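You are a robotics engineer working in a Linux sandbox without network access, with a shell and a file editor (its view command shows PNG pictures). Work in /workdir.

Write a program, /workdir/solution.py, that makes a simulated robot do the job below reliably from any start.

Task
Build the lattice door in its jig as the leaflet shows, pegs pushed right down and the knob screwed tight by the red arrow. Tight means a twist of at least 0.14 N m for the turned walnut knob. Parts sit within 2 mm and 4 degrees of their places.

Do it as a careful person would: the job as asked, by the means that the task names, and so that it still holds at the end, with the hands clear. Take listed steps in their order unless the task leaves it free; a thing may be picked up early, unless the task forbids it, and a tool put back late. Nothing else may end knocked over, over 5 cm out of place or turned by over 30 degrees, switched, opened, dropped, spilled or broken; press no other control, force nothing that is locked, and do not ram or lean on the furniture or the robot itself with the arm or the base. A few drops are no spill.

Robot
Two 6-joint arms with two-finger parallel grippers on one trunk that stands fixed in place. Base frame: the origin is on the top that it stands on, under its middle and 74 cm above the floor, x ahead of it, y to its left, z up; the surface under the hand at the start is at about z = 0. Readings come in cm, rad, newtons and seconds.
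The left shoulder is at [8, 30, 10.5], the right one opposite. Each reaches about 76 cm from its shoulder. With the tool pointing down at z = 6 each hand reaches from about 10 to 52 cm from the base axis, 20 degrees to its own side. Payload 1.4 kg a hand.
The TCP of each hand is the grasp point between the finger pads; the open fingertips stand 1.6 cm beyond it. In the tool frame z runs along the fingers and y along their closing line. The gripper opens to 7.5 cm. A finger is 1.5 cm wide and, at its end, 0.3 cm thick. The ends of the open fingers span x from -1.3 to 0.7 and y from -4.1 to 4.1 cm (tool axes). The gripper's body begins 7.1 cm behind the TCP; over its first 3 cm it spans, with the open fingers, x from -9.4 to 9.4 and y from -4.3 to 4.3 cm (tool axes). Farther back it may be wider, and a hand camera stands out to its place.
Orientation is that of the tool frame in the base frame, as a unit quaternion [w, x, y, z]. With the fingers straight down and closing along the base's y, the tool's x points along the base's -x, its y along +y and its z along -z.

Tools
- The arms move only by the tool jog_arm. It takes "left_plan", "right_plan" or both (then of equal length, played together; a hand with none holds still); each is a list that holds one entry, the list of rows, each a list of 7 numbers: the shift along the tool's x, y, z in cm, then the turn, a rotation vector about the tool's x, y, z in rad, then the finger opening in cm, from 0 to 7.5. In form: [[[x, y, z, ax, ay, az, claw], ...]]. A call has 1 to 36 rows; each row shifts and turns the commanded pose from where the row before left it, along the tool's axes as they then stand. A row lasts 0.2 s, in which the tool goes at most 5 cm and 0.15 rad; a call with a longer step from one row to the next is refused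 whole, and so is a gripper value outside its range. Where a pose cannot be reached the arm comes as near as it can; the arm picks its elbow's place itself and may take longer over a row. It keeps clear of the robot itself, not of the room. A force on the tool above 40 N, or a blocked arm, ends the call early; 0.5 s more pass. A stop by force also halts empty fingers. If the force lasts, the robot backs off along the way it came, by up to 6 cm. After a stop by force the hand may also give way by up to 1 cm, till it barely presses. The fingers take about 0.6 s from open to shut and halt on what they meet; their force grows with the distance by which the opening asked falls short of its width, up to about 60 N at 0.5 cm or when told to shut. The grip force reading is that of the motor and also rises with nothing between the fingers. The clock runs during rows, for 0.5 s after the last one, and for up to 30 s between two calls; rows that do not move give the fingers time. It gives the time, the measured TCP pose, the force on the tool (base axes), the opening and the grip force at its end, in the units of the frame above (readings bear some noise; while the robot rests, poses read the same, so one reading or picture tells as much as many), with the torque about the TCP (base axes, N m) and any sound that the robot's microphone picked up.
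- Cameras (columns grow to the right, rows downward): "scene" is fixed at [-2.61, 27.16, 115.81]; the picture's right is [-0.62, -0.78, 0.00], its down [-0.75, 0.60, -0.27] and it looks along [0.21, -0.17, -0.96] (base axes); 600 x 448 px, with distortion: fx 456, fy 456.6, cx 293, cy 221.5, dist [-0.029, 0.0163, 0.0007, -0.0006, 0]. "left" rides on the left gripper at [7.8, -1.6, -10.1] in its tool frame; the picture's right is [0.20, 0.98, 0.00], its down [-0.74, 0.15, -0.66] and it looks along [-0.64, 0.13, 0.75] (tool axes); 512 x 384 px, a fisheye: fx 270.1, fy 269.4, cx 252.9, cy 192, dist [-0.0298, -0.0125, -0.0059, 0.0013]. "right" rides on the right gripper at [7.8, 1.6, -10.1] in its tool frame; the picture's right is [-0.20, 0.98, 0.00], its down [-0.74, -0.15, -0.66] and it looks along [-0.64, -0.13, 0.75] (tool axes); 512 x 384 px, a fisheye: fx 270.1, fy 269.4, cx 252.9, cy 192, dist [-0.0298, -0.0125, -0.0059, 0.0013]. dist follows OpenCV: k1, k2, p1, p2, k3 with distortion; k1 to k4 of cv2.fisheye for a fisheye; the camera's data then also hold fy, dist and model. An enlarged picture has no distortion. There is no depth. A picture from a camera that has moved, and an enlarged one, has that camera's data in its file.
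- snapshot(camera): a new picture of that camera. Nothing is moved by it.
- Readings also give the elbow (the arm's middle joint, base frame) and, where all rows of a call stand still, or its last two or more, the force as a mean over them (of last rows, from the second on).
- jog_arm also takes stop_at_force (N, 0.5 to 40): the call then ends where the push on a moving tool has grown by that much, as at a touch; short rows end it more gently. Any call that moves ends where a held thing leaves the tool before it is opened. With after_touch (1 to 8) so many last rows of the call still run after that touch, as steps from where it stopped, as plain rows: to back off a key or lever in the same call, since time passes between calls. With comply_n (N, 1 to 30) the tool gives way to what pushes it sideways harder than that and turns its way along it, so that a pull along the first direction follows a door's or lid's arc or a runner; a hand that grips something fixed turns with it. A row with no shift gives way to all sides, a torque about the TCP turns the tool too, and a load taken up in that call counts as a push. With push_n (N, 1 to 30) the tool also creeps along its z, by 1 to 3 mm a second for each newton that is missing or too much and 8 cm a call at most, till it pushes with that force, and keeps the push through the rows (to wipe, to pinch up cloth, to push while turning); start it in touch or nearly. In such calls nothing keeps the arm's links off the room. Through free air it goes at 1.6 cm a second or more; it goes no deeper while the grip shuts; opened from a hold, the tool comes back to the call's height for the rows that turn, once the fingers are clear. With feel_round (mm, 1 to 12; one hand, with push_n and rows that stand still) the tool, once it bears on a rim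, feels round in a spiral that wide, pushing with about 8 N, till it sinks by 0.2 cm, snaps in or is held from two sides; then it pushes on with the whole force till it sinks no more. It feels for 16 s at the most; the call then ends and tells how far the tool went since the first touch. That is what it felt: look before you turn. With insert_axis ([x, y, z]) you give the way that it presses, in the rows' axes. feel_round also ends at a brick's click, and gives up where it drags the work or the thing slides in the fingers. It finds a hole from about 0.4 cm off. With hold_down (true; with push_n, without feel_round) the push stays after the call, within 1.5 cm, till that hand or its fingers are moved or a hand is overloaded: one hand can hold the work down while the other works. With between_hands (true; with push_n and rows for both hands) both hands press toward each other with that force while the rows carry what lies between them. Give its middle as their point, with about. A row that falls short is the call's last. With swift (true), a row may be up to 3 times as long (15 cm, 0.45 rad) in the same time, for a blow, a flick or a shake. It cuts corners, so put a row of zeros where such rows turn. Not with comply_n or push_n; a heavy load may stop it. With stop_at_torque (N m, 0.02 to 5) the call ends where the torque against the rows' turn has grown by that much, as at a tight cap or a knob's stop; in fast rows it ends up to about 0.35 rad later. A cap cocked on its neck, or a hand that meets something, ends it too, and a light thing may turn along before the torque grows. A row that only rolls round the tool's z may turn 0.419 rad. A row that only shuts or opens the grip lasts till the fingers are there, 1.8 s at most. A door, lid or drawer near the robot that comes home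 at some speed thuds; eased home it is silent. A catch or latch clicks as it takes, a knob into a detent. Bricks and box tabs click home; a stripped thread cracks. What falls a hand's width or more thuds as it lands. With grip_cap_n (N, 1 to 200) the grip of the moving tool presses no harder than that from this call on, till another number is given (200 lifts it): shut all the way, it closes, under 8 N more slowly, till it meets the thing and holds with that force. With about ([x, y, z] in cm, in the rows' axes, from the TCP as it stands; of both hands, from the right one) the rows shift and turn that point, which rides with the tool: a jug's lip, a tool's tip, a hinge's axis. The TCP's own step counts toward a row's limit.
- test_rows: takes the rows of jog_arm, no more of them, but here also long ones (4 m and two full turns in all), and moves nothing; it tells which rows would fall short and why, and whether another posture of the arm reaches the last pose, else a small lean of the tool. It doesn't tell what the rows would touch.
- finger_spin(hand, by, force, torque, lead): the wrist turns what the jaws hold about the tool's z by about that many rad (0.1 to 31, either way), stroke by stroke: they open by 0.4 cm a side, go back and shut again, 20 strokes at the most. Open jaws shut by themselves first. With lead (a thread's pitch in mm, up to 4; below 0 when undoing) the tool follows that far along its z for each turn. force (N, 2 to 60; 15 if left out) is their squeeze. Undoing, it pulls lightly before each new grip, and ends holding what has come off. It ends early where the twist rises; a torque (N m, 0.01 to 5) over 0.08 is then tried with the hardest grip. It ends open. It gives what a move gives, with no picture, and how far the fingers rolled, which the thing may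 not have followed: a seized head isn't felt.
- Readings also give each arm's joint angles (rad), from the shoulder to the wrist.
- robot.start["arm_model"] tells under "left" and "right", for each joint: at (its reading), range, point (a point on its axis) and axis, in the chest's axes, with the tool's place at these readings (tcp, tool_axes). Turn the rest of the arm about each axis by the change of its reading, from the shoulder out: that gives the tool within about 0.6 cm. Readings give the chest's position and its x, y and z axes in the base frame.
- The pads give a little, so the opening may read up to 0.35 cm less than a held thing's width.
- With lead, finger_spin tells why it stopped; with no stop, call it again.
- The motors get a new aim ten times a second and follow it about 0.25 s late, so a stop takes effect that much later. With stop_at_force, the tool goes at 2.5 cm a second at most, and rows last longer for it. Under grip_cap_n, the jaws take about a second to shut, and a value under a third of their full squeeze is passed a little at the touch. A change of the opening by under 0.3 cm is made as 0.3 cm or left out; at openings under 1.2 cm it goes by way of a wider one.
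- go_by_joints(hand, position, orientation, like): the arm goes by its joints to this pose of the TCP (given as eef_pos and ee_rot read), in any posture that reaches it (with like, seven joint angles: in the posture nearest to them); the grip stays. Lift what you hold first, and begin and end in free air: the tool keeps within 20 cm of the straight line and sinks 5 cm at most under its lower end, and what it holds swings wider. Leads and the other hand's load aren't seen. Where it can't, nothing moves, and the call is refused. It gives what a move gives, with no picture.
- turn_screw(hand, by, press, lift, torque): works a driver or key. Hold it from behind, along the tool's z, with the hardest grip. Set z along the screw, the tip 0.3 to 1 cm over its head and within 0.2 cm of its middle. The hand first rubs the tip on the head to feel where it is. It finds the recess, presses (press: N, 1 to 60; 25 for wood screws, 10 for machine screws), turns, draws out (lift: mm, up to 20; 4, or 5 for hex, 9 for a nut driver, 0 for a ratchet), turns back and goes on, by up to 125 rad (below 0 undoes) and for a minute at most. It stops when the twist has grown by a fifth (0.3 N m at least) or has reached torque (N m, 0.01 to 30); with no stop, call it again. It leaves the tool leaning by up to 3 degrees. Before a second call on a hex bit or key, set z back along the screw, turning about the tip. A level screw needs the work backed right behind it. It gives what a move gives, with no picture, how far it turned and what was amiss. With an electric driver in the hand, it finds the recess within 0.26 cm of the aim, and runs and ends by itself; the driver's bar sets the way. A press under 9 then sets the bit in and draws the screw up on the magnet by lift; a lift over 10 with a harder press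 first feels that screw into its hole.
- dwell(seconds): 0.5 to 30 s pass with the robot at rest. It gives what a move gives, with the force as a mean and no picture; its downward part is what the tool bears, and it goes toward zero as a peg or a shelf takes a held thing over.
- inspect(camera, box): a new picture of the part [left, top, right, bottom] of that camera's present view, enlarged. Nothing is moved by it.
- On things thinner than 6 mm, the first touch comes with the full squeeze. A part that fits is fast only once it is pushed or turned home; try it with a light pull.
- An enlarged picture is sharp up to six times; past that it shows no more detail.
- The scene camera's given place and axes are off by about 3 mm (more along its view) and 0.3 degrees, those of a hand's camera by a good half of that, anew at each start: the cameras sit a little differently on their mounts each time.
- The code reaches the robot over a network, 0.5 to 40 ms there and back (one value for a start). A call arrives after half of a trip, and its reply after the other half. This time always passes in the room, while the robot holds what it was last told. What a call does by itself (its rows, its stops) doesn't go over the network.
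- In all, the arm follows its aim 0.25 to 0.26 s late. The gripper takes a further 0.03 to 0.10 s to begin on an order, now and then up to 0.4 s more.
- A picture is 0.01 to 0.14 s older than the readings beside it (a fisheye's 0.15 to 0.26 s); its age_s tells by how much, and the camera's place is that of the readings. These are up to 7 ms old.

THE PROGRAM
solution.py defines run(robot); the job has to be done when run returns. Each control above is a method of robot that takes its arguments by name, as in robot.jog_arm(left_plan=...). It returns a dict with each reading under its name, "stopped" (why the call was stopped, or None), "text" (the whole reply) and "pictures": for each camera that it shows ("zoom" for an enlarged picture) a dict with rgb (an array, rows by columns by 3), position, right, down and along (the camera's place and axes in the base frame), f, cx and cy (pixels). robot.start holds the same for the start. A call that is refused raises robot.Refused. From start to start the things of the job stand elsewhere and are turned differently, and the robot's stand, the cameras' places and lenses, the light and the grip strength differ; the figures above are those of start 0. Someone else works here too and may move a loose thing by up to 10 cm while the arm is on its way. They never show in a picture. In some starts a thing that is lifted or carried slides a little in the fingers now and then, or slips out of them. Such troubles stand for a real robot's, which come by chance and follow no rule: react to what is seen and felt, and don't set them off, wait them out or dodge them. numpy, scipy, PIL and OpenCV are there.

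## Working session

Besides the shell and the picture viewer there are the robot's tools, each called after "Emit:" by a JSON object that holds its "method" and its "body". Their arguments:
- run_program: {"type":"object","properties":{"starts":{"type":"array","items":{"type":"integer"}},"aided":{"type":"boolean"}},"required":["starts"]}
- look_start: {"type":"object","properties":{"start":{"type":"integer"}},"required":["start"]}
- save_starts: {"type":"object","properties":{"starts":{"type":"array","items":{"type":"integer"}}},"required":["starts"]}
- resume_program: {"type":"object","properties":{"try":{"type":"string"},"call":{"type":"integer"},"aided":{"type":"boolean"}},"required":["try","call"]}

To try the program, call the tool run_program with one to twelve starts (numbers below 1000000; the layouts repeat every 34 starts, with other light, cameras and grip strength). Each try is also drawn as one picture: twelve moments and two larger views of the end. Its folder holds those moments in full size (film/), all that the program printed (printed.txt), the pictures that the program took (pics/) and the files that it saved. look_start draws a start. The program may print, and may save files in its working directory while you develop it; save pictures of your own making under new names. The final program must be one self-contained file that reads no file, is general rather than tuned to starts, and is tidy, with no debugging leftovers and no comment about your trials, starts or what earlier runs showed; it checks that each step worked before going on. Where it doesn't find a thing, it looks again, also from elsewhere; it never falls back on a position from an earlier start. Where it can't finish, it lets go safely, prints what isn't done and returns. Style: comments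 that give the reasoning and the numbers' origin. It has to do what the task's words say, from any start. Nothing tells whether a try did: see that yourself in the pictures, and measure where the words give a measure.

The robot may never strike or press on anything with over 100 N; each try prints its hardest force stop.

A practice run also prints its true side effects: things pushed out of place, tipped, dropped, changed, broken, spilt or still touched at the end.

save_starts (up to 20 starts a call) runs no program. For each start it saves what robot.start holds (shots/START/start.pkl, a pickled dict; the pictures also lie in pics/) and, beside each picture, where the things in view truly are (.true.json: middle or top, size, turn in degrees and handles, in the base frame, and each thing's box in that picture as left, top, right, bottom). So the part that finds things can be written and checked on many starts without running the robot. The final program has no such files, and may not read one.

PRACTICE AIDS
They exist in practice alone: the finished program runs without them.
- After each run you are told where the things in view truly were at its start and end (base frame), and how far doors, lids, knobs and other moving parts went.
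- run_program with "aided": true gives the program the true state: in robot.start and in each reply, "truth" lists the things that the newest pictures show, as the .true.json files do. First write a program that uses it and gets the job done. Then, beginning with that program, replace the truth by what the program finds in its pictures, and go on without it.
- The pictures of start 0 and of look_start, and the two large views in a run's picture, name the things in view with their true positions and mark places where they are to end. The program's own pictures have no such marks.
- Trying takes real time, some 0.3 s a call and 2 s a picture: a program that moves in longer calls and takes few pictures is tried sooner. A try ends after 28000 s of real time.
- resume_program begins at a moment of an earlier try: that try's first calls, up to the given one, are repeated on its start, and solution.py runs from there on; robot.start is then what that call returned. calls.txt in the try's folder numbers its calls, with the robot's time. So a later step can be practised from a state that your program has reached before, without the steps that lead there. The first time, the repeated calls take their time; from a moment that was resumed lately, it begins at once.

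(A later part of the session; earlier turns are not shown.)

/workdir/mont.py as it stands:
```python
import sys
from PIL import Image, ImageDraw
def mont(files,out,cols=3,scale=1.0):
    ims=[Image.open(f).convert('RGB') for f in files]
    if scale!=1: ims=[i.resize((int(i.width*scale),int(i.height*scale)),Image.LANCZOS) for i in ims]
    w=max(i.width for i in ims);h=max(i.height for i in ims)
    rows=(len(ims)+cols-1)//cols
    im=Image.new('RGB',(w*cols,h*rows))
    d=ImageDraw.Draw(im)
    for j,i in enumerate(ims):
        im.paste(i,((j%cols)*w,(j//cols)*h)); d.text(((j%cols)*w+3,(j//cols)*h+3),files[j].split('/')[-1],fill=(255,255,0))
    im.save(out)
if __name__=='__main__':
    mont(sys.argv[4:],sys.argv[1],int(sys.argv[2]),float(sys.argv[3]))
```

```bash
cd /workdir && cat parts/80_fitting.py
```

```text
# ------------------------------------------------------------------------------------------------- fitting

# The play of the joints is less than the arms' stick and slip, so each part is led in by touch, as by hand. It
# comes down with one end raised (lift), leaning (roll) and set back (along, across), till its lowest corner is
# below the height at which it has to fit between others (entry) by sink. It slides till that corner meets the
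# walls, is laid level and righted along them, and then goes down. The frame has walls on one side only; a stile
# could wander 0.3 cm from them, so it is held against them (bias, in N) till it is let go.
Lead = collections.namedtuple("Lead", "entry sink lift roll along across sides bias", defaults=(0,))
STILE_LEAD = Lead(0.54, 0.54, 0.9, 0, 0.3, 0.1, (-1,), 2)
BAR_LEAD = Lead(1.2, 0.17, 0.5, 0.35, 0.14, 0.22, (1, -1))
LEADS = {STUDDED: STILE_LEAD, PLAIN: STILE_LEAD, RAIL: Lead(0.8, 0.8, 1.15, 0, 0.3, 0.14, (1,)),
         PEG: Lead(1.6, 0.15, 0, 0.3, 0, 0.3, (1, -1)), LONG: BAR_LEAD, SHORT: BAR_LEAD,
         BRACE: Lead(1.2, 0.4, 0.7, 0, 0.35, 0, (1,)), KNOB: Lead(0.8, 0, 0, 0, 0, 0, (1,))}


def door(bench):
    return [(JIG, bench.jig)] + [(thing.kind.shape, thing.pose) for thing in bench.placed.values()]


def refit(bench, views, slots, doubt=0.05):
    """Fit parts of the door anew, within its plane. One that is in full view and does not show has come out."""
    for slot in list(slots):
        thing = bench.placed[slot]
        others = [(JIG, bench.jig, -0.03)]
        others += [(other.kind.shape, other.pose, -0.01) for other in bench.placed.values() if other is not thing]
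        fit = match(views, [(thing.kind.shape, thing.pose)], thing.pose,
                    [doubt, doubt, 1e-3, 1e-4, 1e-4, 1e-4 if thing.kind.round else doubt / thing.kind.half[0]], others)
        if fit.score < 0.17 and fit.support > 150:
            del bench.placed[slot]
            raise Trouble(f"the {thing.kind.name} has come out again")
        if fit.score > 0.12:
            thing.pose = fit.motion @ thing.pose
        if slot is list(bench.placed)[-1] or fit.score < 0.3 or gap(fit.motion, np.eye(4))[1] > 0.003: log("  refit %s %.2f %d" % (thing.kind.name, fit.score, fit.support), 10 * deg(untwist(inv(bench.jig @ slot.pose) @ thing.pose))[[0, 1, 5]] * [1, 1, 0.1], fit.covariance is not None and 10 * np.sqrt(np.diag(fit.covariance))[:2])  #DBG


def review(bench, arm, slot, where, turn=0.0):
    """Look at the newest part from aslant (from a side that is turned by turn) and from above, and learn how the
    door's parts now lie. Returns the part's pose, if it shows, and the views from above."""
    kind, corners = slot.kind, apply(bench.jig, [(a * 11, b * 13.5, BOARD) for a, b in CORNERS])
    points = carried(where, kind.spheres)[:, :3]
    points, newest = np.vstack([points + 2.5 * way for way in (X, Y, -X, -Y)]), [(kind.shape, where, 0.3)]
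    slants = [where[:3, :3] @ rot(turn * Z) @ rot(slant * X) @ Z for slant in (-0.7, 0.7)]
    choices = [choice for distance in (19, 25, 32) for side in slants
               for choice in bench.vantages(arm, points, distance, side)[:4]]
    aslant = [bench.view(arm, points)] if bench.go_to_one(arm, choices) else []
    if aslant and not arm.locate(aslant + [bench.view(arm)], door(bench), newest):
        aslant = []
    distances = np.add((25, 30, 35), 3 * abs(turn))
    if not any(bench.go_to_one(arm, bench.vantages(arm, corners, distance)) for distance in distances):
        return None, []
    views = [bench.view(arm, np.vstack([corner, blend(pose(corner), bench.jig, 1.08)[:3, 3] + BOARD * Z,
                                        (corner + corners) / 2])) for corner in corners]
    if not arm.locate(views, [(JIG, bench.jig)], bench.bodies(0.1)[1:] + newest):
        return None, []
    refit(bench, views, bench.placed)
    tilt = 0.1 / max(kind.half[0], 2.5)
    doubt = [0.08, 0.08, 0.2, 0.03, tilt, tilt / 2]
    fit = match(aslant + views, [(kind.shape, where)], where, doubt, bench.bodies(-0.02))
    ends = apply(where, np.outer((-1, 1), kind.half * X))  #DBG
    log("  review %.2f %d" % (fit.score, fit.support), len(aslant), np.round(10 * (apply(fit.motion, ends) - ends), 1).tolist())  #DBG
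    for view in aslant: dump("review", view, fit)  #DBG
    return (fit.motion @ where if fit.sound else None), views


def confirm(bench, arm, slot):
    """Book the newest part as home if one of three reviews finds it there: its ends within 0.19 cm of their places
    and no more than 0.15 cm too high. Otherwise it counts as loose again."""
    kind, ends, seen = slot.kind, np.outer((-1, 1), slot.kind.half * X), None
    for turn in (0, 0.8, -0.8):
        where = slot_pose(bench, slot)
        found, views = review(bench, arm, slot, where, turn)
        if found is not None:
            seen, misses = found, apply(found, ends) - apply(where, ends)
            if np.abs(misses[:, :2]).max() < 0.19 and misses[:, 2].max() < 0.15:
                bench.placed[slot] = Thing(kind, where)
                return refit(bench, views, [slot])
    if seen is not None:
        bench.loose.append(Thing(kind, seen))
    raise Trouble(f"the {kind.name} is not home")


def watch(bench, arm, where, leaning):
    """A hand's camera hardly sees how high the ends of a part in its own fingers are. So the other hand goes
    to look on from the side, clear of the part's way: from here, by a leaning pose, to its place."""
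    other, kind = bench.other(arm), arm.load
    postures = (arm.reach(part @ inv(arm.hold), -1) for part in (shifted(where, 5 * Z), leaning, where))
    here, lean, home = (arm.spheres(arm.q if q is None else q) for q in postures)
    points = apply(where, np.outer((-1, -0.7, 0, 0.7, 1), kind.half * X) + Z)
    abeam, choices = (arm.tool if kind.round else where)[:3, 1], []  # the fingers' closing line
    for distance in (22, 28, 35, 42):
        for tool, q in bench.vantages(other, points, distance + 0.4 * kind.half[0]):
            eye = apply(tool, other.mount[:3, 3])
            sight = unit(eye - points[2])
            hidden = shaded(eye, points, np.vstack([home[home[:, 3] > 1.5], other.trunk(q)])).mean()
            if abs(sight @ abeam) > 0.3 and sight[2] > 0.45 and hidden < 0.5:
                cost = distance / 25 - 3 * min(abs(sight @ abeam), 0.65) - sight[2] + 3 * hidden
                choices.append((cost + framing(other, tool, points), tool, q))
    choices.sort(key=lambda choice: choice[0])
    return bench.go_to_one(other, [choice[1:] for choice in choices], np.vstack([here, lean, home]))


def side_view(bench, arm, kind, where):
    """The watching hand's view of a part over the door, with that hand's place put right by the door."""
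    points = carried(where, kind.spheres)[:, :3]
    view = bench.view(arm, np.vstack([points + 3.5 * way for way in (X, Y, -X, -Y)]))
    before = arm.tool  #DBG
    whole = bench.view(arm, apply(bench.jig, JIG.rows[:, :3]))
    fit = arm.locate([view, whole], door(bench), [(kind.shape, where, 0.15)])
    log("  side", fit and "%.2f %d" % (fit.score, fit.support), (arm.tool - before)[:3, 3], "eye", unit(view.camera[:3, 3] - where[:3, 3]) @ where[:3, :3])  #DBG
    dump("side", view, fit)  #DBG
    return [view] if fit else []


def align(bench, arm, watched):
    """Over the door, learn where the hand truly is and how the part sits in it."""
    kind = arm.load
    views = close_ups(bench, arm, kind, arm.tool @ arm.hold)
    held = [(kind.shape, arm.tool @ arm.hold, 0.1)]
    before = arm.tool  #DBG
    fit = arm.locate(views + [bench.view(arm)], door(bench), held)
    log("  align", fit and "%.2f %d" % (fit.score, fit.support), (arm.tool - before)[:3, 3], fit and deg(np.sqrt(np.diag(fit.covariance))))  #DBG
    dump("align", views[0], fit)  #DBG
    beside = side_view(bench, bench.other(arm), kind, arm.tool @ arm.hold) if watched else []
    if beside:
        measure_hold(bench, arm, beside, [2, 0.3, 2, 0.3, 1.5, 0.3])
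    return fit is not None and measure_hold(bench, arm, views + beside, [0.5, 1, 0.3, 1, 0.1, 1])


class Guide:
    """Moves a held part about its place. Its state tells how the leading corner is shifted (along, across, height)
    and the part turned about it (lift, roll, swerve), and how hard it pushes (forth, aside, down) and where
    (spot: 1 at the leading end, -1 at the other). Forth and aside are toward the walls."""

    def __init__(self, arm, where, end, side):
        self.arm, self.where, self.signs, kind = arm, where, np.array([end, side, 1]), arm.load
        self.corner = kind.half * [0 if kind.round else end, side * (kind is not BRACE), -1]
        self.length = 2 * kind.half[0]
        self.state = dict.fromkeys("along across height lift roll swerve forth aside down spot".split(), 0.0)

    def tool(self, along, across, height, lift, roll, swerve, **_):
        end, side, _ = self.signs
        axes = rot(-end * side * swerve / self.length * Z) @ rot(end * lift / self.length * Y) @ rot(-side * roll * X)
        part = self.where @ pose(self.corner + self.signs * (along, across, height), axes) @ pose(-self.corner)
        return part @ inv(self.arm.hold)

    def push(self, forth, aside, down, spot, **_):
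        force = self.where[:3, :3] @ (self.signs * (forth, aside, -down))
        return apply(self.arm.hold, self.corner * [spot, 1, 1]), force

    def steer(self, **changes):
        self.state.update(changes)
        self.arm.steer(self.tool(**self.state))

    def go(self, *legs):
        """Each leg is a number of rows and the changes that are made evenly over them."""
        states = []
        for rows, changes in legs:
            states += [{key: value + k / rows * (changes.get(key, value) - value) for key, value in self.state.items()}
                       for k in range(1, rows + 1)]
            self.state = states[-1]
        self.arm.glide([self.tool(**state) for state in states], [self.push(**state) for state in states])
        self.tell()  #DBG

    def tell(self, tag=""):  #DBG
        now = inv(self.where) @ self.arm.tool @ self.arm.hold  #DBG
        log("   %-5s" % tag, np.round(10 * (apply(now, self.corner) - self.corner) * self.signs, 1), "far", np.round(10 * (apply(now, self.corner * [-1, 1, 1]) - self.corner * [-1, 1, 1]) * self.signs, 1)[1:], "roll %.1f" % np.degrees(rotvec(now[:3, :3])[0]))  #DBG

    def offset(self):
        """How far the part's middle is from home, along and across."""
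        return ((inv(self.where) @ self.arm.tool @ self.arm.hold)[:3, 3] * self.signs)[:2]

    def height(self, ends=None):
        """How far the higher end, or the highest of these points, is from home."""
        ends = np.outer((1, -1), self.corner * X) if ends is None else ends
        return (apply(inv(self.where) @ self.arm.tool @ self.arm.hold, ends) - ends)[:, 2].max()


def lead_in(bench, guide, lead, watched):
    """One try at bringing a part home. Wood slides on wood at about half the force that presses it."""
    arm, kind = guide.arm, guide.arm.load
    guide.steer(height=lead.entry + 1.5)
    align(bench, arm, watched)
    guide.steer(along=-lead.along, across=-lead.across, lift=lead.lift, roll=lead.roll, spot=1, height=lead.entry + 1.2,
                swerve=-0.25 * lead.across * bool(lead.lift))
    guide.steer(height=lead.entry + 0.7)
    align(bench, arm, False)
    guide.steer(height=lead.entry + 0.3)
    guide.tell("above")  #DBG
    guide.go((3, dict(height=lead.entry - lead.sink)), (2, dict(down=1.2 * (kind is not BRACE))))
    for down in (2.2, 3.2, 4.2):  # the friction in the joints may keep the corner from sinking
        if guide.height(guide.corner[None]) > lead.entry - 0.04:
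            guide.go((2, dict(down=down)))
    if lead.lift:
        # On its slope, a leaning corner runs to the wall by itself; the far end must not follow it over the rim.
        beside = dict(across=-0.04, swerve=-lead.across) if lead.roll else {}
        guide.go((6, dict(along=0, forth=2.8 if lead.roll else 2, **beside)))
        guide.go((5, dict(lift=0, spot=0, down=2, forth=1.5)))
    if lead.across:
        guide.go((5, dict(across=0, swerve=0, aside=1.5 if lead.roll else 3, forth=0.7 * guide.state["forth"])))
    else:
        guide.go((1, dict(spot=-1, down=1.5)), (3, dict(swerve=0.15)), (6, dict(swerve=-0.15)),
                 (3, dict(swerve=0, spot=0)))
    if lead.roll:
        guide.go((8, dict(roll=0, down=2.5, forth=0.5 * guide.state["forth"], aside=1)))
    lower = min(guide.state["height"], max(guide.height() - 0.3, 0))
    guide.go((2, dict(forth=0, aside=lead.bias, down=3)), (3, dict(height=lower)))
    for k in range(8):
        if guide.height() < 0.45 or not lead.roll:
            align(bench, arm, watched)
            guide.tell("seen")  #DBG
        height = guide.height()
        if np.linalg.norm(guide.offset()) > 0.5:
            return False
        if height < (0.5 if kind is PEG else 0.15) or height > lead.entry - 0.25 and k > (0 if lead.roll else 1):
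            break
        # Rock it all round, and the most toward its place.
        pushes = np.clip(-15 * guide.offset(), -3, 3) + (2 + 0.5 * k) * np.array([(-1, 0), (0, -1), (1, 0), (0, 1)])
        rocking = [(3, dict(forth=a, aside=b)) for a, b in (*pushes, (0, lead.bias))]
        guide.go((1, dict(height=max(height - 0.2, 0))), *rocking)
    # A peg that has entered is never pulled out again, as the rail may come along; it is tamped down afterward.
    return guide.height() < (1.1 if kind is PEG else 0.15 if watched else 0.3)


def press_in(bench, arm, where, lead, side, watched):
    """Lead a part in, from either end in turn, and press it home."""
    for attempt in range(4):
        guide = Guide(arm, where, (1, -1)[attempt % 2], side)
        log("  attempt", attempt, guide.signs, deg(arm.lag))  #DBG
        if lead_in(bench, guide, lead, watched):
            guide.go((3, dict(height=0, down=5)), (2, {}), (3, dict(down=0.5)))
            return
        guide.go((2, dict(forth=0, aside=0, down=0)), (5, dict(height=lead.entry + 1.5)))
        if watched and "other arm" in arm.reply["text"]:
            bench.park(bench.other(arm))
            watched = False
    raise Trouble(f"the {arm.load.name} does not go in")


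def tamp(arm, where):
    """Push a peg right down with the shut fingertips, which may have met the rail while they held it."""
    axes = arm.tool[:3, :3]
    heights = TIP_CORNERS @ axes[2]
    tip = TIP_CORNERS[heights < heights.min() + 0.1].mean(axis=0)
    home = pose(where[:3, 3] + PEG.half[2] * Z - axes @ tip, axes)
    arm.play(opening=0)
    for height in (2.2, 1.5):
        arm.steer(shifted(home, height * Z))
    ramp = [(1.1, 0), (0.7, 0), (0.3, 0), (0, 0), (0, 4), (0, 8), (0, 12), (0, 12), (0, 12), (0, 6)]  # cm and N
    arm.glide([shifted(home, height * Z) for height, _ in ramp], [(tip, -force * Z) for _, force in ramp])
    log("  tamp", 10 * (arm.tool - home)[:3, 3])  #DBG
    arm.rise(HOVER)


def insert(bench, arm, slot, grip):
    kind, where, lead = slot.kind, slot_pose(bench, slot), LEADS[slot.kind]
    carry_over(bench, arm, grip, where)
    if kind.round:
        arm.hold = arm.hold @ turned(heading(arm.hold[1, :3]) * Z - math.pi / 2 * Z)
        where = where @ turned(heading((inv(where) @ arm.tool @ arm.hold)[:3, 0]) * Z)
    leaning = {side: where @ pose((lead.entry + 1) * Z) @ turned(-side * lead.roll * X) for side in lead.sides}
    side = max(leaning, key=lambda s: slack(arm.reach(leaning[s] @ inv(arm.hold), -1)))
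    watched = watch(bench, arm, where, leaning[side])
    log("  watched", watched)  #DBG
    if kind is KNOB:
        return start_thread(bench, arm, where, watched)
    press_in(bench, arm, where, lead, side, watched)
    bench.hints.append(where[:3, 3])
    let_go(arm, SPARES[1])
    if kind is PEG:
        tamp(arm, where)
    confirm(bench, arm, slot)
    bench.hints.pop()
```

```bash
cd /workdir && cat parts/90_job.py; awk '$1>=2470 && $1<=2800' runs/045_start34/log.txt | grep -vE "^ *[0-9]+ +(hold|align|side)" | cut -c1-200 | head -120
```

```text
# ------------------------------------------------------------------------------------------------- the job

PATIENCE = 5400  # seconds; the 17 parts take about two minutes each


def on_jig(bench, thing):
    places = apply(inv(bench.jig) @ thing.pose, thing.kind.spheres[:, :3])
    return np.any(np.all(np.abs(places[:, :2]) < (STOP_X, STOP_Y), axis=1))


def choose(bench, slots):
    """The best carry or shove toward one of these slots, with its part and its slot. What lies on the jig is in
    the way, so it goes first."""
    kind, first = slots[0].kind, bench.setbacks // 3 % len(slots)
    strays = [thing for thing in bench.loose if on_jig(bench, thing)]
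    for thing in (thing for thing in strays if thing.kind is not kind):
        takes = ways_to_take(bench, thing, thing.pose)
        carry = by_way_of_mat(bench, thing, thing.kind.rest_of(thing.pose), takes, any_way(bench, thing.kind), 4)
        if carry:
            return carry, thing, None
    things = [thing for thing in bench.loose if thing.kind is kind]
    for some in [[thing] for thing in things if thing in strays and len(things) > 1] + [things]:
        takes = {thing: ways_to_take(bench, thing, thing.pose) for thing in some}
        least = min((carry.cost for carries in takes.values() for carry in carries), default=math.inf)
        shoves = [(way, thing, None) for thing in some if least > 5.5 for way in ways_to_shove(bench, thing)]
        if any(way.cost < least for way, _, _ in shoves):
            return min(shoves, key=lambda option: option[0].cost)
        for effort, slot in itertools.product((1, 4), slots[first:] + slots[:first]):
            best = plan(bench, takes, slot, effort)
            if best:
                return *best, slot
    bench.loose = [thing for thing in bench.loose if thing.kind.material != kind.material]
    for arm in bench.arms:
        arm.refusals.clear()
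    survey(bench)
    raise Trouble(f"no {kind.name} was to be had")


def advance(bench, slots):
    """Bring a part one carry nearer to one of these slots, or screw the knob home if it stands on its stud."""
    for thing in bench.loose:
        if thing.kind is slots[0].kind is KNOB and thing.pose[2, 2] > 0.95:
            if gap(thing.pose, slot_pose(bench, slots[0]))[0] < 1.1:
                return screw_home(bench, slots[0], thing)
    way, thing, slot = choose(bench, slots)
    if isinstance(way, Shove):
        log("SHOVE", thing.kind.name, way.arm.name, "cost %.1f" % way.cost, face(thing), thing.place, (thing.pose @ way.tools)[:, :3, 3].round(1).tolist())  #DBG
        return shove(bench, way.arm, thing, *way.tools)
    _, arm, grip, spare, target, relay = way
    log("CARRY", thing.kind.name, arm.name, "cost %.1f" % _, face(thing), thing.place, None if target is None else target[:3, 3], "RELAY" * bool(relay), "spare", spare, "resort" * all(grip is not g for g in thing.kind.grips), "cant" * bool(grip.after))  #DBG
    take(bench, arm, thing, grip, spare)
    grip = grip.after or grip
    if relay:
        hand_over(bench, arm, grip, *relay)
        arm, grip = bench.other(arm), relay[1]
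    if target is None:
        insert(bench, arm, slot, grip)
    else:
        set_down(bench, arm, grip, target)


def places_aside(bench, arm):
    """Grips and poses with which the held part can go down on the mat, as near to upright as its hold allows."""
    thing, room = Thing(arm.load, arm.tool @ arm.hold), bench.room(arm, parked=True)
    for rest in sorted(thing.kind.rests, key=thing.kind.turns_left):
        grip = Grip(0, inv(rest) @ pose(0.4 * Z) @ rest @ inv(arm.hold), arm.width)  # the tips may stick out below it
        for where in itertools.islice(free_places(bench, thing, rest, [arm], 2), 400 * suits(thing.kind, rest, grip)):
            if stance(arm, room, thing.kind, where, grip, SPARES[0]) is not None:
                yield grip, where


def put_aside(bench, arm, tries):
    """Put the held part down, to be looked at and taken anew: on the mat, or if that fails, right where it is."""
    choices = list(itertools.islice(places_aside(bench, arm), 1 + 5 * tries)) if tries < 3 else []
    if choices:
        set_down(bench, arm, *choices[-1])
        bench.hints.append(bench.loose.pop().place)
    else:
        spheres = carried(arm.tool @ arm.hold, arm.load.spheres)
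        drop = (spheres[:, 2] - spheres[:, 3] - bench.room(arm).heights(spheres[:, :3])).min()
        bench.hints.append(arm.tool[:3, 3])
        arm.move(shifted(arm.tool, -max(drop, 0) * Z), 0.5)
        let_go(arm, SPARES[1])


def clear_hands(bench, tries):
    """After trouble: draw both hands out, the empty one first, and put down what is held."""
    for arm in sorted(bench.arms, key=lambda arm: bool(arm.load)):
        arm.took(arm.robot.dwell(seconds=0.5))
        if arm.load and arm.width < 0.15:
            bench.hints.append(arm.tool[:3, 3])
            arm.load = arm.hold = None
        if not arm.load and arm.opening == 0:
            arm.play(opening=arm.width + SPARES[1], rest=2)
        if arm.tool[2, 3] < 8 or gap(arm.tool, bench.other(arm).tool)[0] < 6 and not arm.load:
            arm.rise(HOVER + 1)
    for arm in bench.arms:
        if arm.load:
            put_aside(bench, arm, tries)


def persist(bench, action, *arguments, tries=4):
    """Do something, and after any trouble, be it a refused call or sums that a bad picture has thrown out, clear
    the hands and do it anew."""
    failures = 0  # to clear the hands
    for attempt in range(tries):
        try:
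            if attempt:
                failures += 1
                clear_hands(bench, failures - 1)
                failures = 0
            return action(bench, *arguments)
        except Exception:
            log("TROUBLE", sys.exc_info()[1], *(["BUG", __import__("traceback").format_exc()] if sys.exc_info()[0] is not Trouble else []))  #DBG
            bench.setbacks += 1
            if attempt == tries - 1:
                raise


def open_slots(bench):
    """What is left of the leaflet's first step that is not done."""
    return next(filter(None, ([slot for slot in step if slot not in bench.placed] for step in STEPS)), [])


def fit_one(bench):
    """Fill one more slot. A part may need a few carries, to be turned over or brought nearer."""
    for _ in range(10):
        VIEWS.clear()  #DBG
        if max(arm.reply["time_s"] for arm in bench.arms) > PATIENCE:
            raise Trouble("it all takes far too long")
        while bench.hints:
            look_round(bench, bench.hints.pop())
        slots = open_slots(bench)
        if slots:
            advance(bench, slots)
        if not slots or slots != open_slots(bench):
            return
    raise Trouble(f"the {slots[0].kind.name} does not get to its place")


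def build(bench):
    """Work through the leaflet: 17 parts, and a few more rounds for any that come out again."""
    for _ in range(24):
        if not open_slots(bench):
            return
        if open_slots(bench) in STEPS: checkpoint(bench, open_slots(bench)[0].kind.name)  #DBG
        bench.setbacks = 0
        persist(bench, fit_one, tries=20)
    raise Trouble("parts come out again and again")


def withdraw(bench):
    clear_hands(bench, 0)
    for arm in bench.arms:
        bench.park(arm)


def run(robot):
    robot = Counted(robot)  #DBG
    bench = Bench(robot)
    try:
        first = persist(bench, find_jig, tries=2)
        for arm in (first, bench.other(first)):
            persist(bench, set_up, arm)
        while bench.surveys < 3 and any(lacking(bench).values()):
            persist(bench, survey)
        save("scan.pkl", views=[pack(v) for v in VIEWS], scan=bench.scan, jig=bench.jig, tray=bench.tray, leaflet=bench.leaflet)  #DBG
        build(bench)
        print("The door is built.")
    except Exception as trouble:
        left = collections.Counter(slot.kind.name for step in STEPS for slot in step if slot not in bench.placed)
        print(f"Stopped, as {trouble}. Not fitted:", ", ".join(f"{count} x {name}" for name, count in left.items()))
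    try:
        persist(bench, withdraw, tries=6)
    except Exception as trouble:
        print(f"The arms are not parked, as {trouble}.")
2470          [ 0.1 -1.2 31.7] far [-1.2 31.7] roll -0.4
2470 TROUBLE the peg does not go in
2476   set down [ 0.044 -0.134  0.145 -0.37  -0.116  0.192]
2479   bearings right 1 [-0.034 -0.113  0.065]
2480   bearings right 1 [ 0.04  -0.004 -0.052]
2484 id [15.456 -1.669  0.6  ] 2 [('peg', '+z', 218, (198, 43, 0.4, 0.1)), ('peg', '+z', 174, (186, 4, 0.4, 0.2)), ('peg', '+z', 165, (149, 36, 0.4, 0.2))] []
2484 [0, 0, 0, 2, 3, 4, 1, 1] kno+z(26,-26,2.1) sho+z(34,-15,1.5) sho+z(34,-9,1.5) lon+z(34,-6,1.5) bra+y(47,-18,0.2) bra+z(45,-34,0.6) bra+z(20,-34,0.6) sho+z(14,-26,0.6) bra+z(60,-19,0.6) lon+z(51,3
2487 CARRY peg left cost 0.3 +z [15.264 -1.663  1.4  ] None  spare 2.0  
2490   sight 0.50 58 [-0.354  0.006  0.034  0.036  0.009 -3.599] arm [-0.015  0.012 -0.041] ends True
2490   sight 0.50 58 [ 0.014 -0.045  0.014  0.056 -0.044  0.195] arm [-0.018 -0.03  -0.011] ends True
2491   grasp miss [-0.013 -0.028 -0.08   0.147 -0.01  -0.043] sag [-0.002  0.156 -0.387] 0.0
2491   width 0.65 0.8 59.7
2495   watched True
2495   attempt 0 [1 1 1] [0. 0. 0. 0. 0. 0.]
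2499    above [ 0.3 -3.2 19. ] far [-3.2 19. ] roll -17.3
2500          [-0.3 -3.2 16.1] far [-3.2 16.1] roll -17.3
2501          [-0.3 -3.1 16. ] far [-3.1 16. ] roll -17.3
2502          [-0.1 -2.6 15.4] far [-2.6 15.4] roll -17.2
2503          [ 0.1 -0.9 15.4] far [-0.9 15.4] roll -17.4
2504          [ 0.   1.6 16.3] far [ 1.6 16.3] roll -0.4
2505          [-0.  -0.2 16.1] far [-0.2 16.1] roll -0.4
2509          [ 0.2 -2.3 15.9] far [-2.3 15.9] roll -0.6
2509          [-0.  -1.4 34.3] far [-1.4 34.3] roll -0.8
2509   attempt 1 [-1  1  1] [-0.04   0.182  0.053  0.032 -0.348 -0.108]
2514    above [ 0.3 -2.7 18.1] far [-2.7 18.1] roll -17.0
2515          [ 0.4 -3.  16.4] far [-3.  16.4] roll -17.5
2516          [ 0.5 -2.8 16. ] far [-2.8 16. ] roll -17.4
2516          [ 0.9 -3.1 15.9] far [-3.1 15.9] roll -17.6
2517          [ 1.4 -3.3 14.7] far [-3.3 14.7] roll -17.3
2518          [ 0.  -1.4 15.5] far [-1.4 15.5] roll -17.5
2520          [ 0.2  0.5 16.4] far [ 0.5 16.4] roll -0.8
2521          [ 0.3 -1.6 16.1] far [-1.6 16.1] roll -1.0
2523          [ 1.1  0.3 16.5] far [ 0.3 16.5] roll -0.3
2524          [ 0.4 -1.1 34.7] far [-1.1 34.7] roll -0.7
2524   attempt 2 [1 1 1] [-0.118  0.085  0.017 -0.301 -0.476  0.14 ]
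2528    above [-0.2 -3.7 19.8] far [-3.7 19.8] roll -17.3
2529          [-1.7 -2.7 16.7] far [-2.7 16.7] roll -17.4
2530          [-2.8 -3.2 15.7] far [-3.2 15.7] roll -17.4
2530          [-1.7 -2.5 15.4] far [-2.5 15.4] roll -17.2
2531          [-1.4 -1.1 15.6] far [-1.1 15.6] roll -17.7
2534          [-0.6  1.3 16. ] far [ 1.3 16. ] roll -0.7
2535          [-1.3 -0.8 15.8] far [-0.8 15.8] roll -0.7
2537          [ 0.1 -1.6 16. ] far [-1.6 16. ] roll -0.7
2538          [-1.  -0.3 32.8] far [-0.3 32.8] roll -0.6
2538   attempt 3 [-1  1  1] [-0.093  0.154 -0.092 -0.035 -0.362 -0.013]
2542    above [-0.4 -3.  21.7] far [-3.  21.7] roll -17.4
2543          [ 1.1 -3.2 15.6] far [-3.2 15.6] roll -17.6
2544          [ 1.1 -3.1 15.4] far [-3.1 15.4] roll -17.6
2545          [ 0.  -1.4 15.3] far [-1.4 15.3] roll -17.8
2547          [-0.2  1.4 15.7] far [ 1.4 15.7] roll -0.7
2548          [ 0.5 -0.8 15.5] far [-0.8 15.5] roll -1.0
2550          [-0.1 -0.5 15.8] far [-0.5 15.8] roll -0.6
2551          [-0.  -0.3 31.1] far [-0.3 31.1] roll -0.5
2551 TROUBLE the peg does not go in
2555   set down [-0.013 -0.033  0.116 -0.305  0.141  0.01 ]
2558   bearings right 1 [-0.06  -0.122  0.039]
2559   bearings right 1 [ 0.086  0.012 -0.044]
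2563 id [15.379 -1.602  0.6  ] 2 [('peg', '+z', 217, (162, 78, 0.4, 0.1)), ('peg', '+z', 135, (145, 9, 0.4, 0.2)), ('peg', '+z', 85, (76, 21, 0.5, 0.1))] []
2563 [0, 0, 0, 2, 3, 4, 1, 1] kno+z(26,-26,2.1) sho+z(34,-15,1.5) sho+z(34,-9,1.5) lon+z(34,-6,1.5) bra+y(47,-18,0.2) bra+z(45,-34,0.6) bra+z(20,-34,0.6) sho+z(14,-26,0.6) bra+z(60,-19,0.6) lon+z(51,3
2567 CARRY peg left cost 0.5 +z [15.312 -1.54   1.4  ] None  spare 2.0  
2570   sight 0.50 58 [-0.189  0.122  0.035  0.062  0.058 -0.045] arm [-0.006  0.011 -0.033] ends True
2570   sight 0.47 58 [ 0.016 -0.005  0.022  0.019 -0.086  0.288] arm [ 0.005 -0.003 -0.026] ends True
2571   grasp miss [ 0.047 -0.034  0.188  0.364  0.063  0.268] sag [ 0.043 -0.017 -0.167] 0.0
2572   width 0.65 0.8 60.3
2575   watched True
2575   attempt 0 [1 1 1] [0. 0. 0. 0. 0. 0.]
2580    above [-0.1 -3.8 21.2] far [-3.8 21.2] roll -17.4
2581          [-0.6 -2.2 15.4] far [-2.2 15.4] roll -17.1
2582          [-0.2 -0.4 15.7] far [-0.4 15.7] roll -17.5
2583          [ 0.3  3.3 16.4] far [ 3.3 16.4] roll 0.1
2584          [-0.7  1.5 16.4] far [ 1.5 16.4] roll -0.0
2587          [ 0.2 -2.   7.3] far [-2.   7.3] roll -0.3
2590          [-1.5 -1.8 -0.6] far [-1.8 -0.6] roll 0.1
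2592    seen  [-2.  -2.9  2. ] far [-2.9  2. ] roll -0.5
2593          [-1.2 -3.3  2.3] far [-3.3  2.3] roll -0.9
2596   tamp [-0.856  1.041  0.51 ]
2601   refit plain stile 0.66 240 [ 0.505  0.36  -0.243] [0.047 0.031]
2601   refit rail 0.57 315 [-0.813  0.65   0.017] [0.043 0.031]
2601   refit peg 0.70 19 [ 0.18   0.489 -0.   ] [0.166 0.082]
2601   review 0.58 50 1 [[-0.9, -3.7, -0.6], [-0.9, -3.6, -0.7]]
2606   refit peg 0.70 23 [ 0.367  0.546 -0.   ] [0.13  0.098]
2606   review 0.68 48 1 [[0.2, -0.3, 0.0], [0.2, -0.2, 0.1]]
2606   refit peg 0.66 18 [-0.555  0.488  0.   ] [0.149 0.2  ]
2606 CHECKPOINT 4386 long bar
2607 CARRY long bar left cost 0.1 +z [50.864  3.052  0.6  ] None  spare 2.0  
2609   sight 0.75 406 [ 0.047 -0.05   0.001  0.298  0.039 -0.047] arm [ 0.003  0.002 -0.002] ends (np.True_, array([0.92, 0.72]), array([16, 56]))
2610   sight 0.74 498 [ 0.039 -0.011  0.009  0.281  0.081 -0.11 ] arm [ 0.016  0.029 -0.032] ends (np.True_, array([0.87, 0.63]), array([19, 67]))
2611   grasp miss [ 0.064  0.026 -0.033 -0.005  0.106 -0.097] sag [0.129 0.156 0.082] 0.0
2611   width 0.42 0.5 59.9
2616   watched True
2616   attempt 0 [1 1 1] [0. 0. 0. 0. 0. 0.]
2622    above [-1.3 -2.6 15.9] far [-3.3 20.8] roll -20.1
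2623          [-2.3 -2.   9.3] far [-3.1 15.8] roll -20.1
2624          [2.4 1.  9.5] far [-1.8 13.1] roll -20.0
2625          [1.8 1.1 8. ] far [-1.1  7.9] roll -19.6
2626          [0.7 1.6 8.1] far [0.7 7.3] roll -19.5
2628          [1.  2.6 7.5] far [2.3 5.6] roll 0.4
2629          [-1.1  1.   0.2] far [0.5 0.9] roll 0.3
2631    seen  [-0.9  0.8  0.8] far [0.2 1. ] roll -0.0
2633          [-0.5  0.6  0.1] far [1.  0.4] roll 0.3
2639   refit rail 0.53 397 [ 0.899 -0.83   0.094] [0.053 0.034]
2639   refit peg 0.66 25 [-0.532  0.003  0.   ] [0.114 0.08 ]
2639   review 0.64 877 1 [[-0.4, -1.4, 0.1], [-1.2, -1.4, 0.5]]
2639   refit long bar 0.63 641 [-0.594  1.107  0.013] [0.049 0.015]
2640 CARRY long bar left cost 0.3 +z [34.28  -6.012  1.5  ] None  spare 2.0  
2642   sight 0.53 507 [-0.051  0.189  0.003  0.018 -0.079 -0.109] arm [ 0.002 -0.01  -0.014] ends (np.True_, array([0.52, 0.71]), array([47, 16]))
2644   sight 0.51 523 [ 0.017 -0.004  0.021 -0.206 -0.125 -0.092] arm [-0.014  0.002 -0.062] ends (np.True_, array([0.45, 0.76]), array([59, 10]))
2644   grasp miss [ 0.039 -0.013 -0.012  0.053  0.138  0.134] sag [ 0.124  0.143 -0.014] 0.0
2645   width 0.42 0.5 59.7
2649   watched True
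2649   attempt 0 [1 1 1] [0. 0. 0. 0. 0. 0.]
2655    above [-1.3 -3.  15.7] far [-2.6 20.8] roll -19.9
2656          [-3.1 -1.3  9.8] far [-1.7 16.4] roll -20.4
2658          [ 3.4  0.4 10.4] far [-1.5 12.3] roll -20.2
2659          [2.7 0.8 9.4] far [-0.9  7.7] roll -20.1
2660          [1.3 1.4 9.1] far [0.4 8. ] roll -20.1
2662          [ 2.4  3.  10.2] far [2.  8.2] roll -0.4
2663          [1.4 1.9 9.2] far [1.2 7.4] roll -0.3
2667          [-1.7  0.1  3. ] far [0.5 4.4] roll -0.2
2669    seen  [-0.9  0.5  6.2] far [0.2 3.1] roll -0.7
```

```bash
cd /workdir && awk '$1>=440 && $1<=2610' runs/045_start34/log.txt | grep -E "CARRY|TROUBLE|tamp|review|attempt 0|refit (peg|rail)|watched" | cut -c1-160 | head -150; ls runs/045_start34 | head -30; ls runs/045_start34 | wc -l
```

```text
 440   review 0.63 842 1 [[0.7, -0.5, -0.1], [0.6, -0.5, 0.1]]
 444 CARRY rail left cost 0.1 +z [29.675 63.037  0.8  ] None  spare 2.0  
 458   watched True
 458   attempt 0 [1 1 1] [0. 0. 0. 0. 0. 0.]
 482   review 0.55 789 1 [[0.8, 0.1, 0.2], [0.8, 0.7, 0.2]]
 482   refit rail 0.49 505 [ 0.66   0.206 -0.022] [0.043 0.022]
 484 CARRY rail left cost 0.1 +z [29.131 51.025  0.8  ] None  spare 2.0  
 496   watched True
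 496   attempt 0 [1 1 1] [0. 0. 0. 0. 0. 0.]
 519   refit rail 0.46 394 [ 0.697 -0.762  0.126] [0.051 0.019]
 519   review 0.47 528 1 [[0.3, -0.5, 0.1], [0.2, -1.2, -0.3]]
 519   refit rail 0.48 243 [-0.3    0.425  0.16 ] [0.049 0.037]
 521 CARRY peg right cost 0.5 +z [ 27.978 -22.223   2.3  ] None  spare 2.0  
 530   watched True
 530   attempt 0 [ 1 -1  1] [0. 0. 0. 0. 0. 0.]
 549   tamp [ 0.868 -0.018  0.638]
 555   refit rail 0.61 144 [-0.014 -0.151  0.698] [0.065 0.064]
 555   refit rail 0.66 427 [-0.277  0.132  0.186] [0.044 0.017]
 555   review 0.70 46 1 [[-0.6, -0.1, -0.1], [-0.6, -0.1, -0.1]]
 555   refit peg 0.70 19 [ 0.166 -1.025 -0.   ] [0.076 0.137]
 558 CARRY peg right cost 1.5 +z [ 41.451 -21.179   2.3  ] [15.975  0.292  1.4  ]  spare 2.0  
 571 CARRY peg left cost 0.0 +z [16.038  0.34   1.4  ] None  spare 2.0  
 579   watched True
 579   attempt 0 [1 1 1] [0. 0. 0. 0. 0. 0.]
 600   tamp [-0.006 -0.409  0.64 ]
 608   refit rail 0.40 474 [0.042 1.614 1.11 ] [0.066 0.027]
 608   refit rail 0.57 411 [-0.526 -0.292 -0.254] [0.049 0.032]
 608   refit peg 0.66 18 [-0.053  0.03  -0.   ] [0.104 0.139]
 608   review 0.57 69 1 [[0.0, 0.4, 0.8], [0.0, 0.5, 0.8]]
 608   refit peg 0.65 35 [0.484 0.65  0.   ] [0.072 0.134]
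 608 CARRY peg right cost 1.5 +z [ 39.189 -27.073   2.32 ] [15.975  0.292  1.4  ]  spare 2.0  
 619 CARRY peg left cost 0.0 +z [15.971  0.361  1.4  ] None  spare 2.0  
 628   watched True
 628   attempt 0 [1 1 1] [0. 0. 0. 0. 0. 0.]
 691 TROUBLE the peg does not go in
 711 CARRY peg left cost 0.2 +z [15.408 -1.503  1.4  ] None  spare 2.0  
 721   watched True
 721   attempt 0 [1 1 1] [0. 0. 0. 0. 0. 0.]
 784 TROUBLE the peg does not go in
 807 CARRY peg left cost 1.0 +z [15.666 -1.581  1.4  ] None  spare 2.0  
 816   watched True
 816   attempt 0 [1 1 1] [0. 0. 0. 0. 0. 0.]
 877 TROUBLE the peg does not go in
 896 CARRY peg left cost 1.1 +z [15.547 -1.612  1.4  ] None  spare 2.0  
 906   watched True
 906   attempt 0 [1 1 1] [0. 0. 0. 0. 0. 0.]
 921   tamp [-0.746 -1.338 -0.57 ]
 929   refit rail 0.23 446 [0.322 1.217 1.539] [0.078 0.052]
 929   refit rail 0.53 399 [ 0.854 -0.552  0.008] [0.048 0.034]
 929   refit peg 0.09 15 [-0.053  0.03  -0.   ] [0.26  0.341]
 929   refit peg 0.64 34 [-0.596  0.585  0.   ] [0.074 0.134]
 929   review 0.61 49 1 [[0.2, 2.0, 2.2], [0.2, 2.0, 2.1]]
 934   refit rail 0.20 425 [0.585 1.809 1.625] [0.082 0.057]
 934   refit peg 0.09 14 [-0.053  0.03  -0.   ] [0.272 0.325]
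 934   refit peg 0.64 34 [-0.666  0.657  0.   ] [0.072 0.137]
 934   review 0.70 50 1 [[0.3, -0.1, 0.1], [0.3, -0.1, 0.1]]
 934   refit peg 0.66 20 [-0.474  0.622 -0.   ] [0.169 0.177]
 935 CARRY peg right cost 1.5 +z [ 27.228 -37.675   1.4  ] [15.975  0.292  1.4  ]  spare 2.0  
 948 CARRY peg left cost 0.0 +z [16.002  0.38   1.4  ] None  spare 2.0  
 957   watched True
 957   attempt 0 [1 1 1] [0. 0. 0. 0. 0. 0.]
1016 TROUBLE the peg does not go in
1037 CARRY peg left cost 0.6 +z [15.623 -1.781  1.4  ] None  spare 2.0  
1046   watched True
1046   attempt 0 [1 1 1] [0. 0. 0. 0. 0. 0.]
1104 TROUBLE the peg does not go in
1125 CARRY peg left cost 0.8 +z [15.648 -1.533  1.4  ] None  spare 2.0  
1138   watched True
1138   attempt 0 [1 1 1] [0. 0. 0. 0. 0. 0.]
1199 TROUBLE the peg does not go in
1218 CARRY peg left cost 1.0 +z [15.203 -1.754  1.4  ] None  spare 2.0  
1228   watched True
1228   attempt 0 [ 1 -1  1] [0. 0. 0. 0. 0. 0.]
1284 TROUBLE the peg does not go in
1305 CARRY peg left cost 1.0 +z [15.429 -1.868  1.4  ] None  spare 2.0  
1313   watched True
1313   attempt 0 [1 1 1] [0. 0. 0. 0. 0. 0.]
1373 TROUBLE the peg does not go in
1392 CARRY peg left cost 1.1 +z [15.103 -1.498  1.4  ] None  spare 2.0  
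1401   watched True
1401   attempt 0 [1 1 1] [0. 0. 0. 0. 0. 0.]
1457 TROUBLE the peg does not go in
1476 CARRY peg left cost 0.1 +z [15.332 -2.003  1.4  ] None  spare 2.0  
1485   watched True
1485   attempt 0 [1 1 1] [0. 0. 0. 0. 0. 0.]
1544 TROUBLE the peg does not go in
1564 CARRY peg left cost 1.1 +z [15.466 -1.876  1.4  ] None  spare 2.0  
1572   watched True
1572   attempt 0 [1 1 1] [0. 0. 0. 0. 0. 0.]
1628 TROUBLE the peg does not go in
1644 CARRY peg left cost 0.6 +z [15.377 -1.994  1.4  ] None  spare 2.0  
1652   watched True
1652   attempt 0 [1 1 1] [0. 0. 0. 0. 0. 0.]
1709 TROUBLE the peg does not go in
1727 CARRY peg left cost 1.2 +z [15.417 -1.805  1.4  ] None  spare 2.0  
1735   watched True
1735   attempt 0 [1 1 1] [0. 0. 0. 0. 0. 0.]
1789 TROUBLE the peg does not go in
1810 CARRY peg right cost 1.7 +z [15.466 -1.767  1.4  ] [15.975  0.292  1.4  ]  spare 2.0  
1819 CARRY peg left cost 1.0 +z [15.85  0.5   1.4 ] None  spare 2.0  
1827   watched True
1827   attempt 0 [1 1 1] [0. 0. 0. 0. 0. 0.]
1887 TROUBLE the peg does not go in
1905 CARRY peg left cost 0.9 +z [15.38  -1.476  1.4  ] None  spare 2.0  
1915   watched True
1915   attempt 0 [1 1 1] [0. 0. 0. 0. 0. 0.]
1974 TROUBLE the peg does not go in
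1991 CARRY peg left cost 0.2 +z [15.404 -1.556  1.4  ] None  spare 2.0  
1999   watched True
1999   attempt 0 [1 1 1] [0. 0. 0. 0. 0. 0.]
2056 TROUBLE the peg does not go in
2073 CARRY peg left cost 0.7 +z [15.412 -1.921  1.4  ] None  spare 2.0  
2082   watched True
2082   attempt 0 [ 1 -1  1] [0. 0. 0. 0. 0. 0.]
2134 TROUBLE the peg does not go in
2149 CARRY peg left cost 1.1 +z [15.309 -2.023  1.4  ] None  spare 2.0  
2158   watched True
2158   attempt 0 [ 1 -1  1] [0. 0. 0. 0. 0. 0.]
2217 TROUBLE the peg does not go in
2241 CARRY peg left cost 0.7 +z [15.373 -1.87   1.4  ] None  spare 2.0  
2249   watched True
2249   attempt 0 [1 1 1] [0. 0. 0. 0. 0. 0.]
2308 TROUBLE the peg does not go in
2326 CARRY peg left cost 0.6 +z [15.285 -2.077  1.4  ] None  spare 2.0  
2335   watched True
2335   attempt 0 [ 1 -1  1] [0. 0. 0. 0. 0. 0.]
2391 TROUBLE the peg does not go in
2407 CARRY peg left cost 0.4 +z [15.464 -1.806  1.4  ] None  spare 2.0  
2415   watched True
2415   attempt 0 [1 1 1] [0. 0. 0. 0. 0. 0.]
2470 TROUBLE the peg does not go in
2487 CARRY peg left cost 0.3 +z [15.264 -1.663  1.4  ] None  spare 2.0  
2495   watched True
2495   attempt 0 [1 1 1] [0. 0. 0. 0. 0. 0.]
2551 TROUBLE the peg does not go in
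2567 CARRY peg left cost 0.5 +z [15.312 -1.54   1.4  ] None  spare 2.0  
2575   watched True
2575   attempt 0 [1 1 1] [0. 0. 0. 0. 0. 0.]
2596   tamp [-0.856  1.041  0.51 ]
2601   refit rail 0.57 315 [-0.813  0.65   0.017] [0.043 0.031]
2601   refit peg 0.70 19 [ 0.18   0.489 -0.   ] [0.166 0.082]
2601   review 0.58 50 1 [[-0.9, -3.7, -0.6], [-0.9, -3.6, -0.7]]
2606   refit peg 0.70 23 [ 0.367  0.546 -0.   ] [0.13  0.098]
2606   review 0.68 48 1 [[0.2, -0.3, 0.0], [0.2, -0.2, 0.1]]
2606   refit peg 0.66 18 [-0.555  0.488  0.   ] [0.149 0.2  ]
2607 CARRY long bar left cost 0.1 +z [50.864  3.052  0.6  ] None  spare 2.0  
calls.txt
cp_299.pkl
cp_4386.pkl
cp_4518.pkl
cp_5289.pkl
cp_539.pkl
cp_600.pkl
cp_6032.pkl
cp_750.pkl
d0001_id.jpg
d0002_id.jpg
d0003_id.jpg
d0004_id.jpg
d0005_id.jpg
d0006_id.jpg
d0007_id.jpg
d0008_id.jpg
d0009_id.jpg
d0010_id.jpg
d0011_id.jpg
d0012_id.jpg
d0013_id.jpg
d0014_id.jpg
d0015_id.jpg
d0016_id.jpg
d0017_id.jpg
d0018_id.jpg
d0019_sight.jpg
d0020_sight.jpg
d0021_hold.jpg
805
```

```bash
cd /workdir && ls runs/045_start34 | sed -n 45,110p | tr '\n' ' '; grep -n "def dump" -A25 solution.py | head -50
```

```text
d0036_hold.jpg d0037_hold.jpg d0038_hold.jpg d0039_hold.jpg d0040_hold.jpg d0041_hold.jpg d0042_hold.jpg d0043_hold.jpg d0044_hold.jpg d0045_hold.jpg d0046_hold.jpg d0047_hold.jpg d0048_review.jpg d0049_sight.jpg d0050_sight.jpg d0051_hold.jpg d0052_hold.jpg d0053_hold.jpg d0054_hold.jpg d0055_hold.jpg d0056_hold.jpg d0057_hold.jpg d0058_hold.jpg d0059_hold.jpg d0060_hold.jpg d0061_hold.jpg d0062_hold.jpg d0063_review.jpg d0064_sight.jpg d0065_sight.jpg d0066_hold.jpg d0067_hold.jpg d0068_hold.jpg d0069_hold.jpg d0070_hold.jpg d0071_hold.jpg d0072_hold.jpg d0073_hold.jpg d0074_hold.jpg d0075_hold.jpg d0076_hold.jpg d0077_hold.jpg d0078_review.jpg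 d0079_sight.jpg d0080_sight.jpg d0081_hold.jpg d0082_hold.jpg d0083_hold.jpg d0084_hold.jpg d0085_hold.jpg d0086_hold.jpg d0087_hold.jpg d0088_hold.jpg d0089_review.jpg d0090_sight.jpg d0091_sight.jpg d0092_hold.jpg d0093_hold.jpg d0094_sight.jpg d0095_sight.jpg d0096_hold.jpg d0097_hold.jpg d0098_hold.jpg d0099_hold.jpg d0100_hold.jpg d0101_hold.jpg 2806:def dump(tag,view,*fits):
2807-    if tag in NODUMP: return
2808-    _n[0]+=1
2809-    Image.fromarray(draw(view,[t for f in fits if f for t in f.traces])).save('d%04d_%s.jpg'%(_n[0],tag),quality=88)
2810-def deg(six): return np.r_[six[:3],np.degrees(six[3:])]
2811-
2812-VIEWS=[]
2813-def keep_view(arm,view):
2814-    view.arm=arm.name;view.number=len(VIEWS);view.q=arm.q;view.width=arm.width;VIEWS.append(view)
2815-def pack(v):
2816-    return dict(rgb=v.rgb,f=v.f,cx=v.centre[0],cy=v.centre[1],camera=v.camera,pal=(v.palette.offset,v.palette.gain,v.palette.doubt),balls=v.balls,
2817-      blockers=[(1 if s is FINGERS[1] else -1 if s is FINGERS[-1] else 0,w,m) for s,w,m in v.blockers if s in (FINGERS[1],FINGERS[-1],PALM)],arm=v.arm,q=v.q,width=v.width,seed=tuple(getattr(v,'seed',())))
2818-def unpack(d):
2819-    p=Palette();p.offset,p.gain,p.doubt=d['pal']
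2820-    v=View(d,d['camera'],p,[(FINGERS[k] if k else PALM,w,m) for k,w,m in d['blockers']]);v.balls=d['balls'];v.arm=d['arm'];v.q=d['q'];v.width=d['width'];v.seed=d.get('seed');return v
2821-def save(name,**k): pickle.dump(k,open(name,'wb'))
2822-_log=[None]
2823-def log(*a):
2824-    if _log[0] is None: _log[0]=open('log.txt','w');_log.append(time.time())
2825-    print('%4d'%(time.time()-_log[1]),*a,file=_log[0],flush=True)
2826-
2827-class Counted:
2828-    def __init__(s,robot,n=0,limit=3600): watchdog(limit);s.r=robot;s.n=n;s.start=robot.start;s.Refused=robot.Refused
2829-    def __getattr__(s,k):
2830-        f=getattr(s.r,k)
2831-        def g(**a):
```

```bash
cd /workdir && ls runs/045_start34 | grep -E "review" | tr '\n' ' '; R=runs/045_start34; python3 mont.py tmp/m.png 3 0.9 $R/d0089_review.jpg $(ls $R/*review* | sed -n 6,8p) $R/d0099_hold.jpg $R/d0100_hold.jpg $R/d0101_hold.jpg $(ls $R/d01[12]*_hold.jpg | sed -n 4,8p); ls $R/pics | wc -l; ls $R/film
```

```text
d0033_review.jpg d0048_review.jpg d0063_review.jpg d0078_review.jpg d0089_review.jpg d0104_review.jpg d0182_review.jpg d0183_review.jpg d0605_review.jpg d0606_review.jpg d0621_review.jpg d0640_review.jpg d0655_review.jpg d0680_review.jpg d0701_review.jpg d0712_review.jpg d0727_review.jpg d0747_review.jpg d0762_review.jpg d0789_review.jpg 2824
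00_0s.png
01_87s.png
02_250s.png
03_494s.png
04_933s.png
05_1277s.png
06_1937s.png
07_2641s.png
08_3244s.png
09_3786s.png
10_4653s.png
11_5217s.png
```

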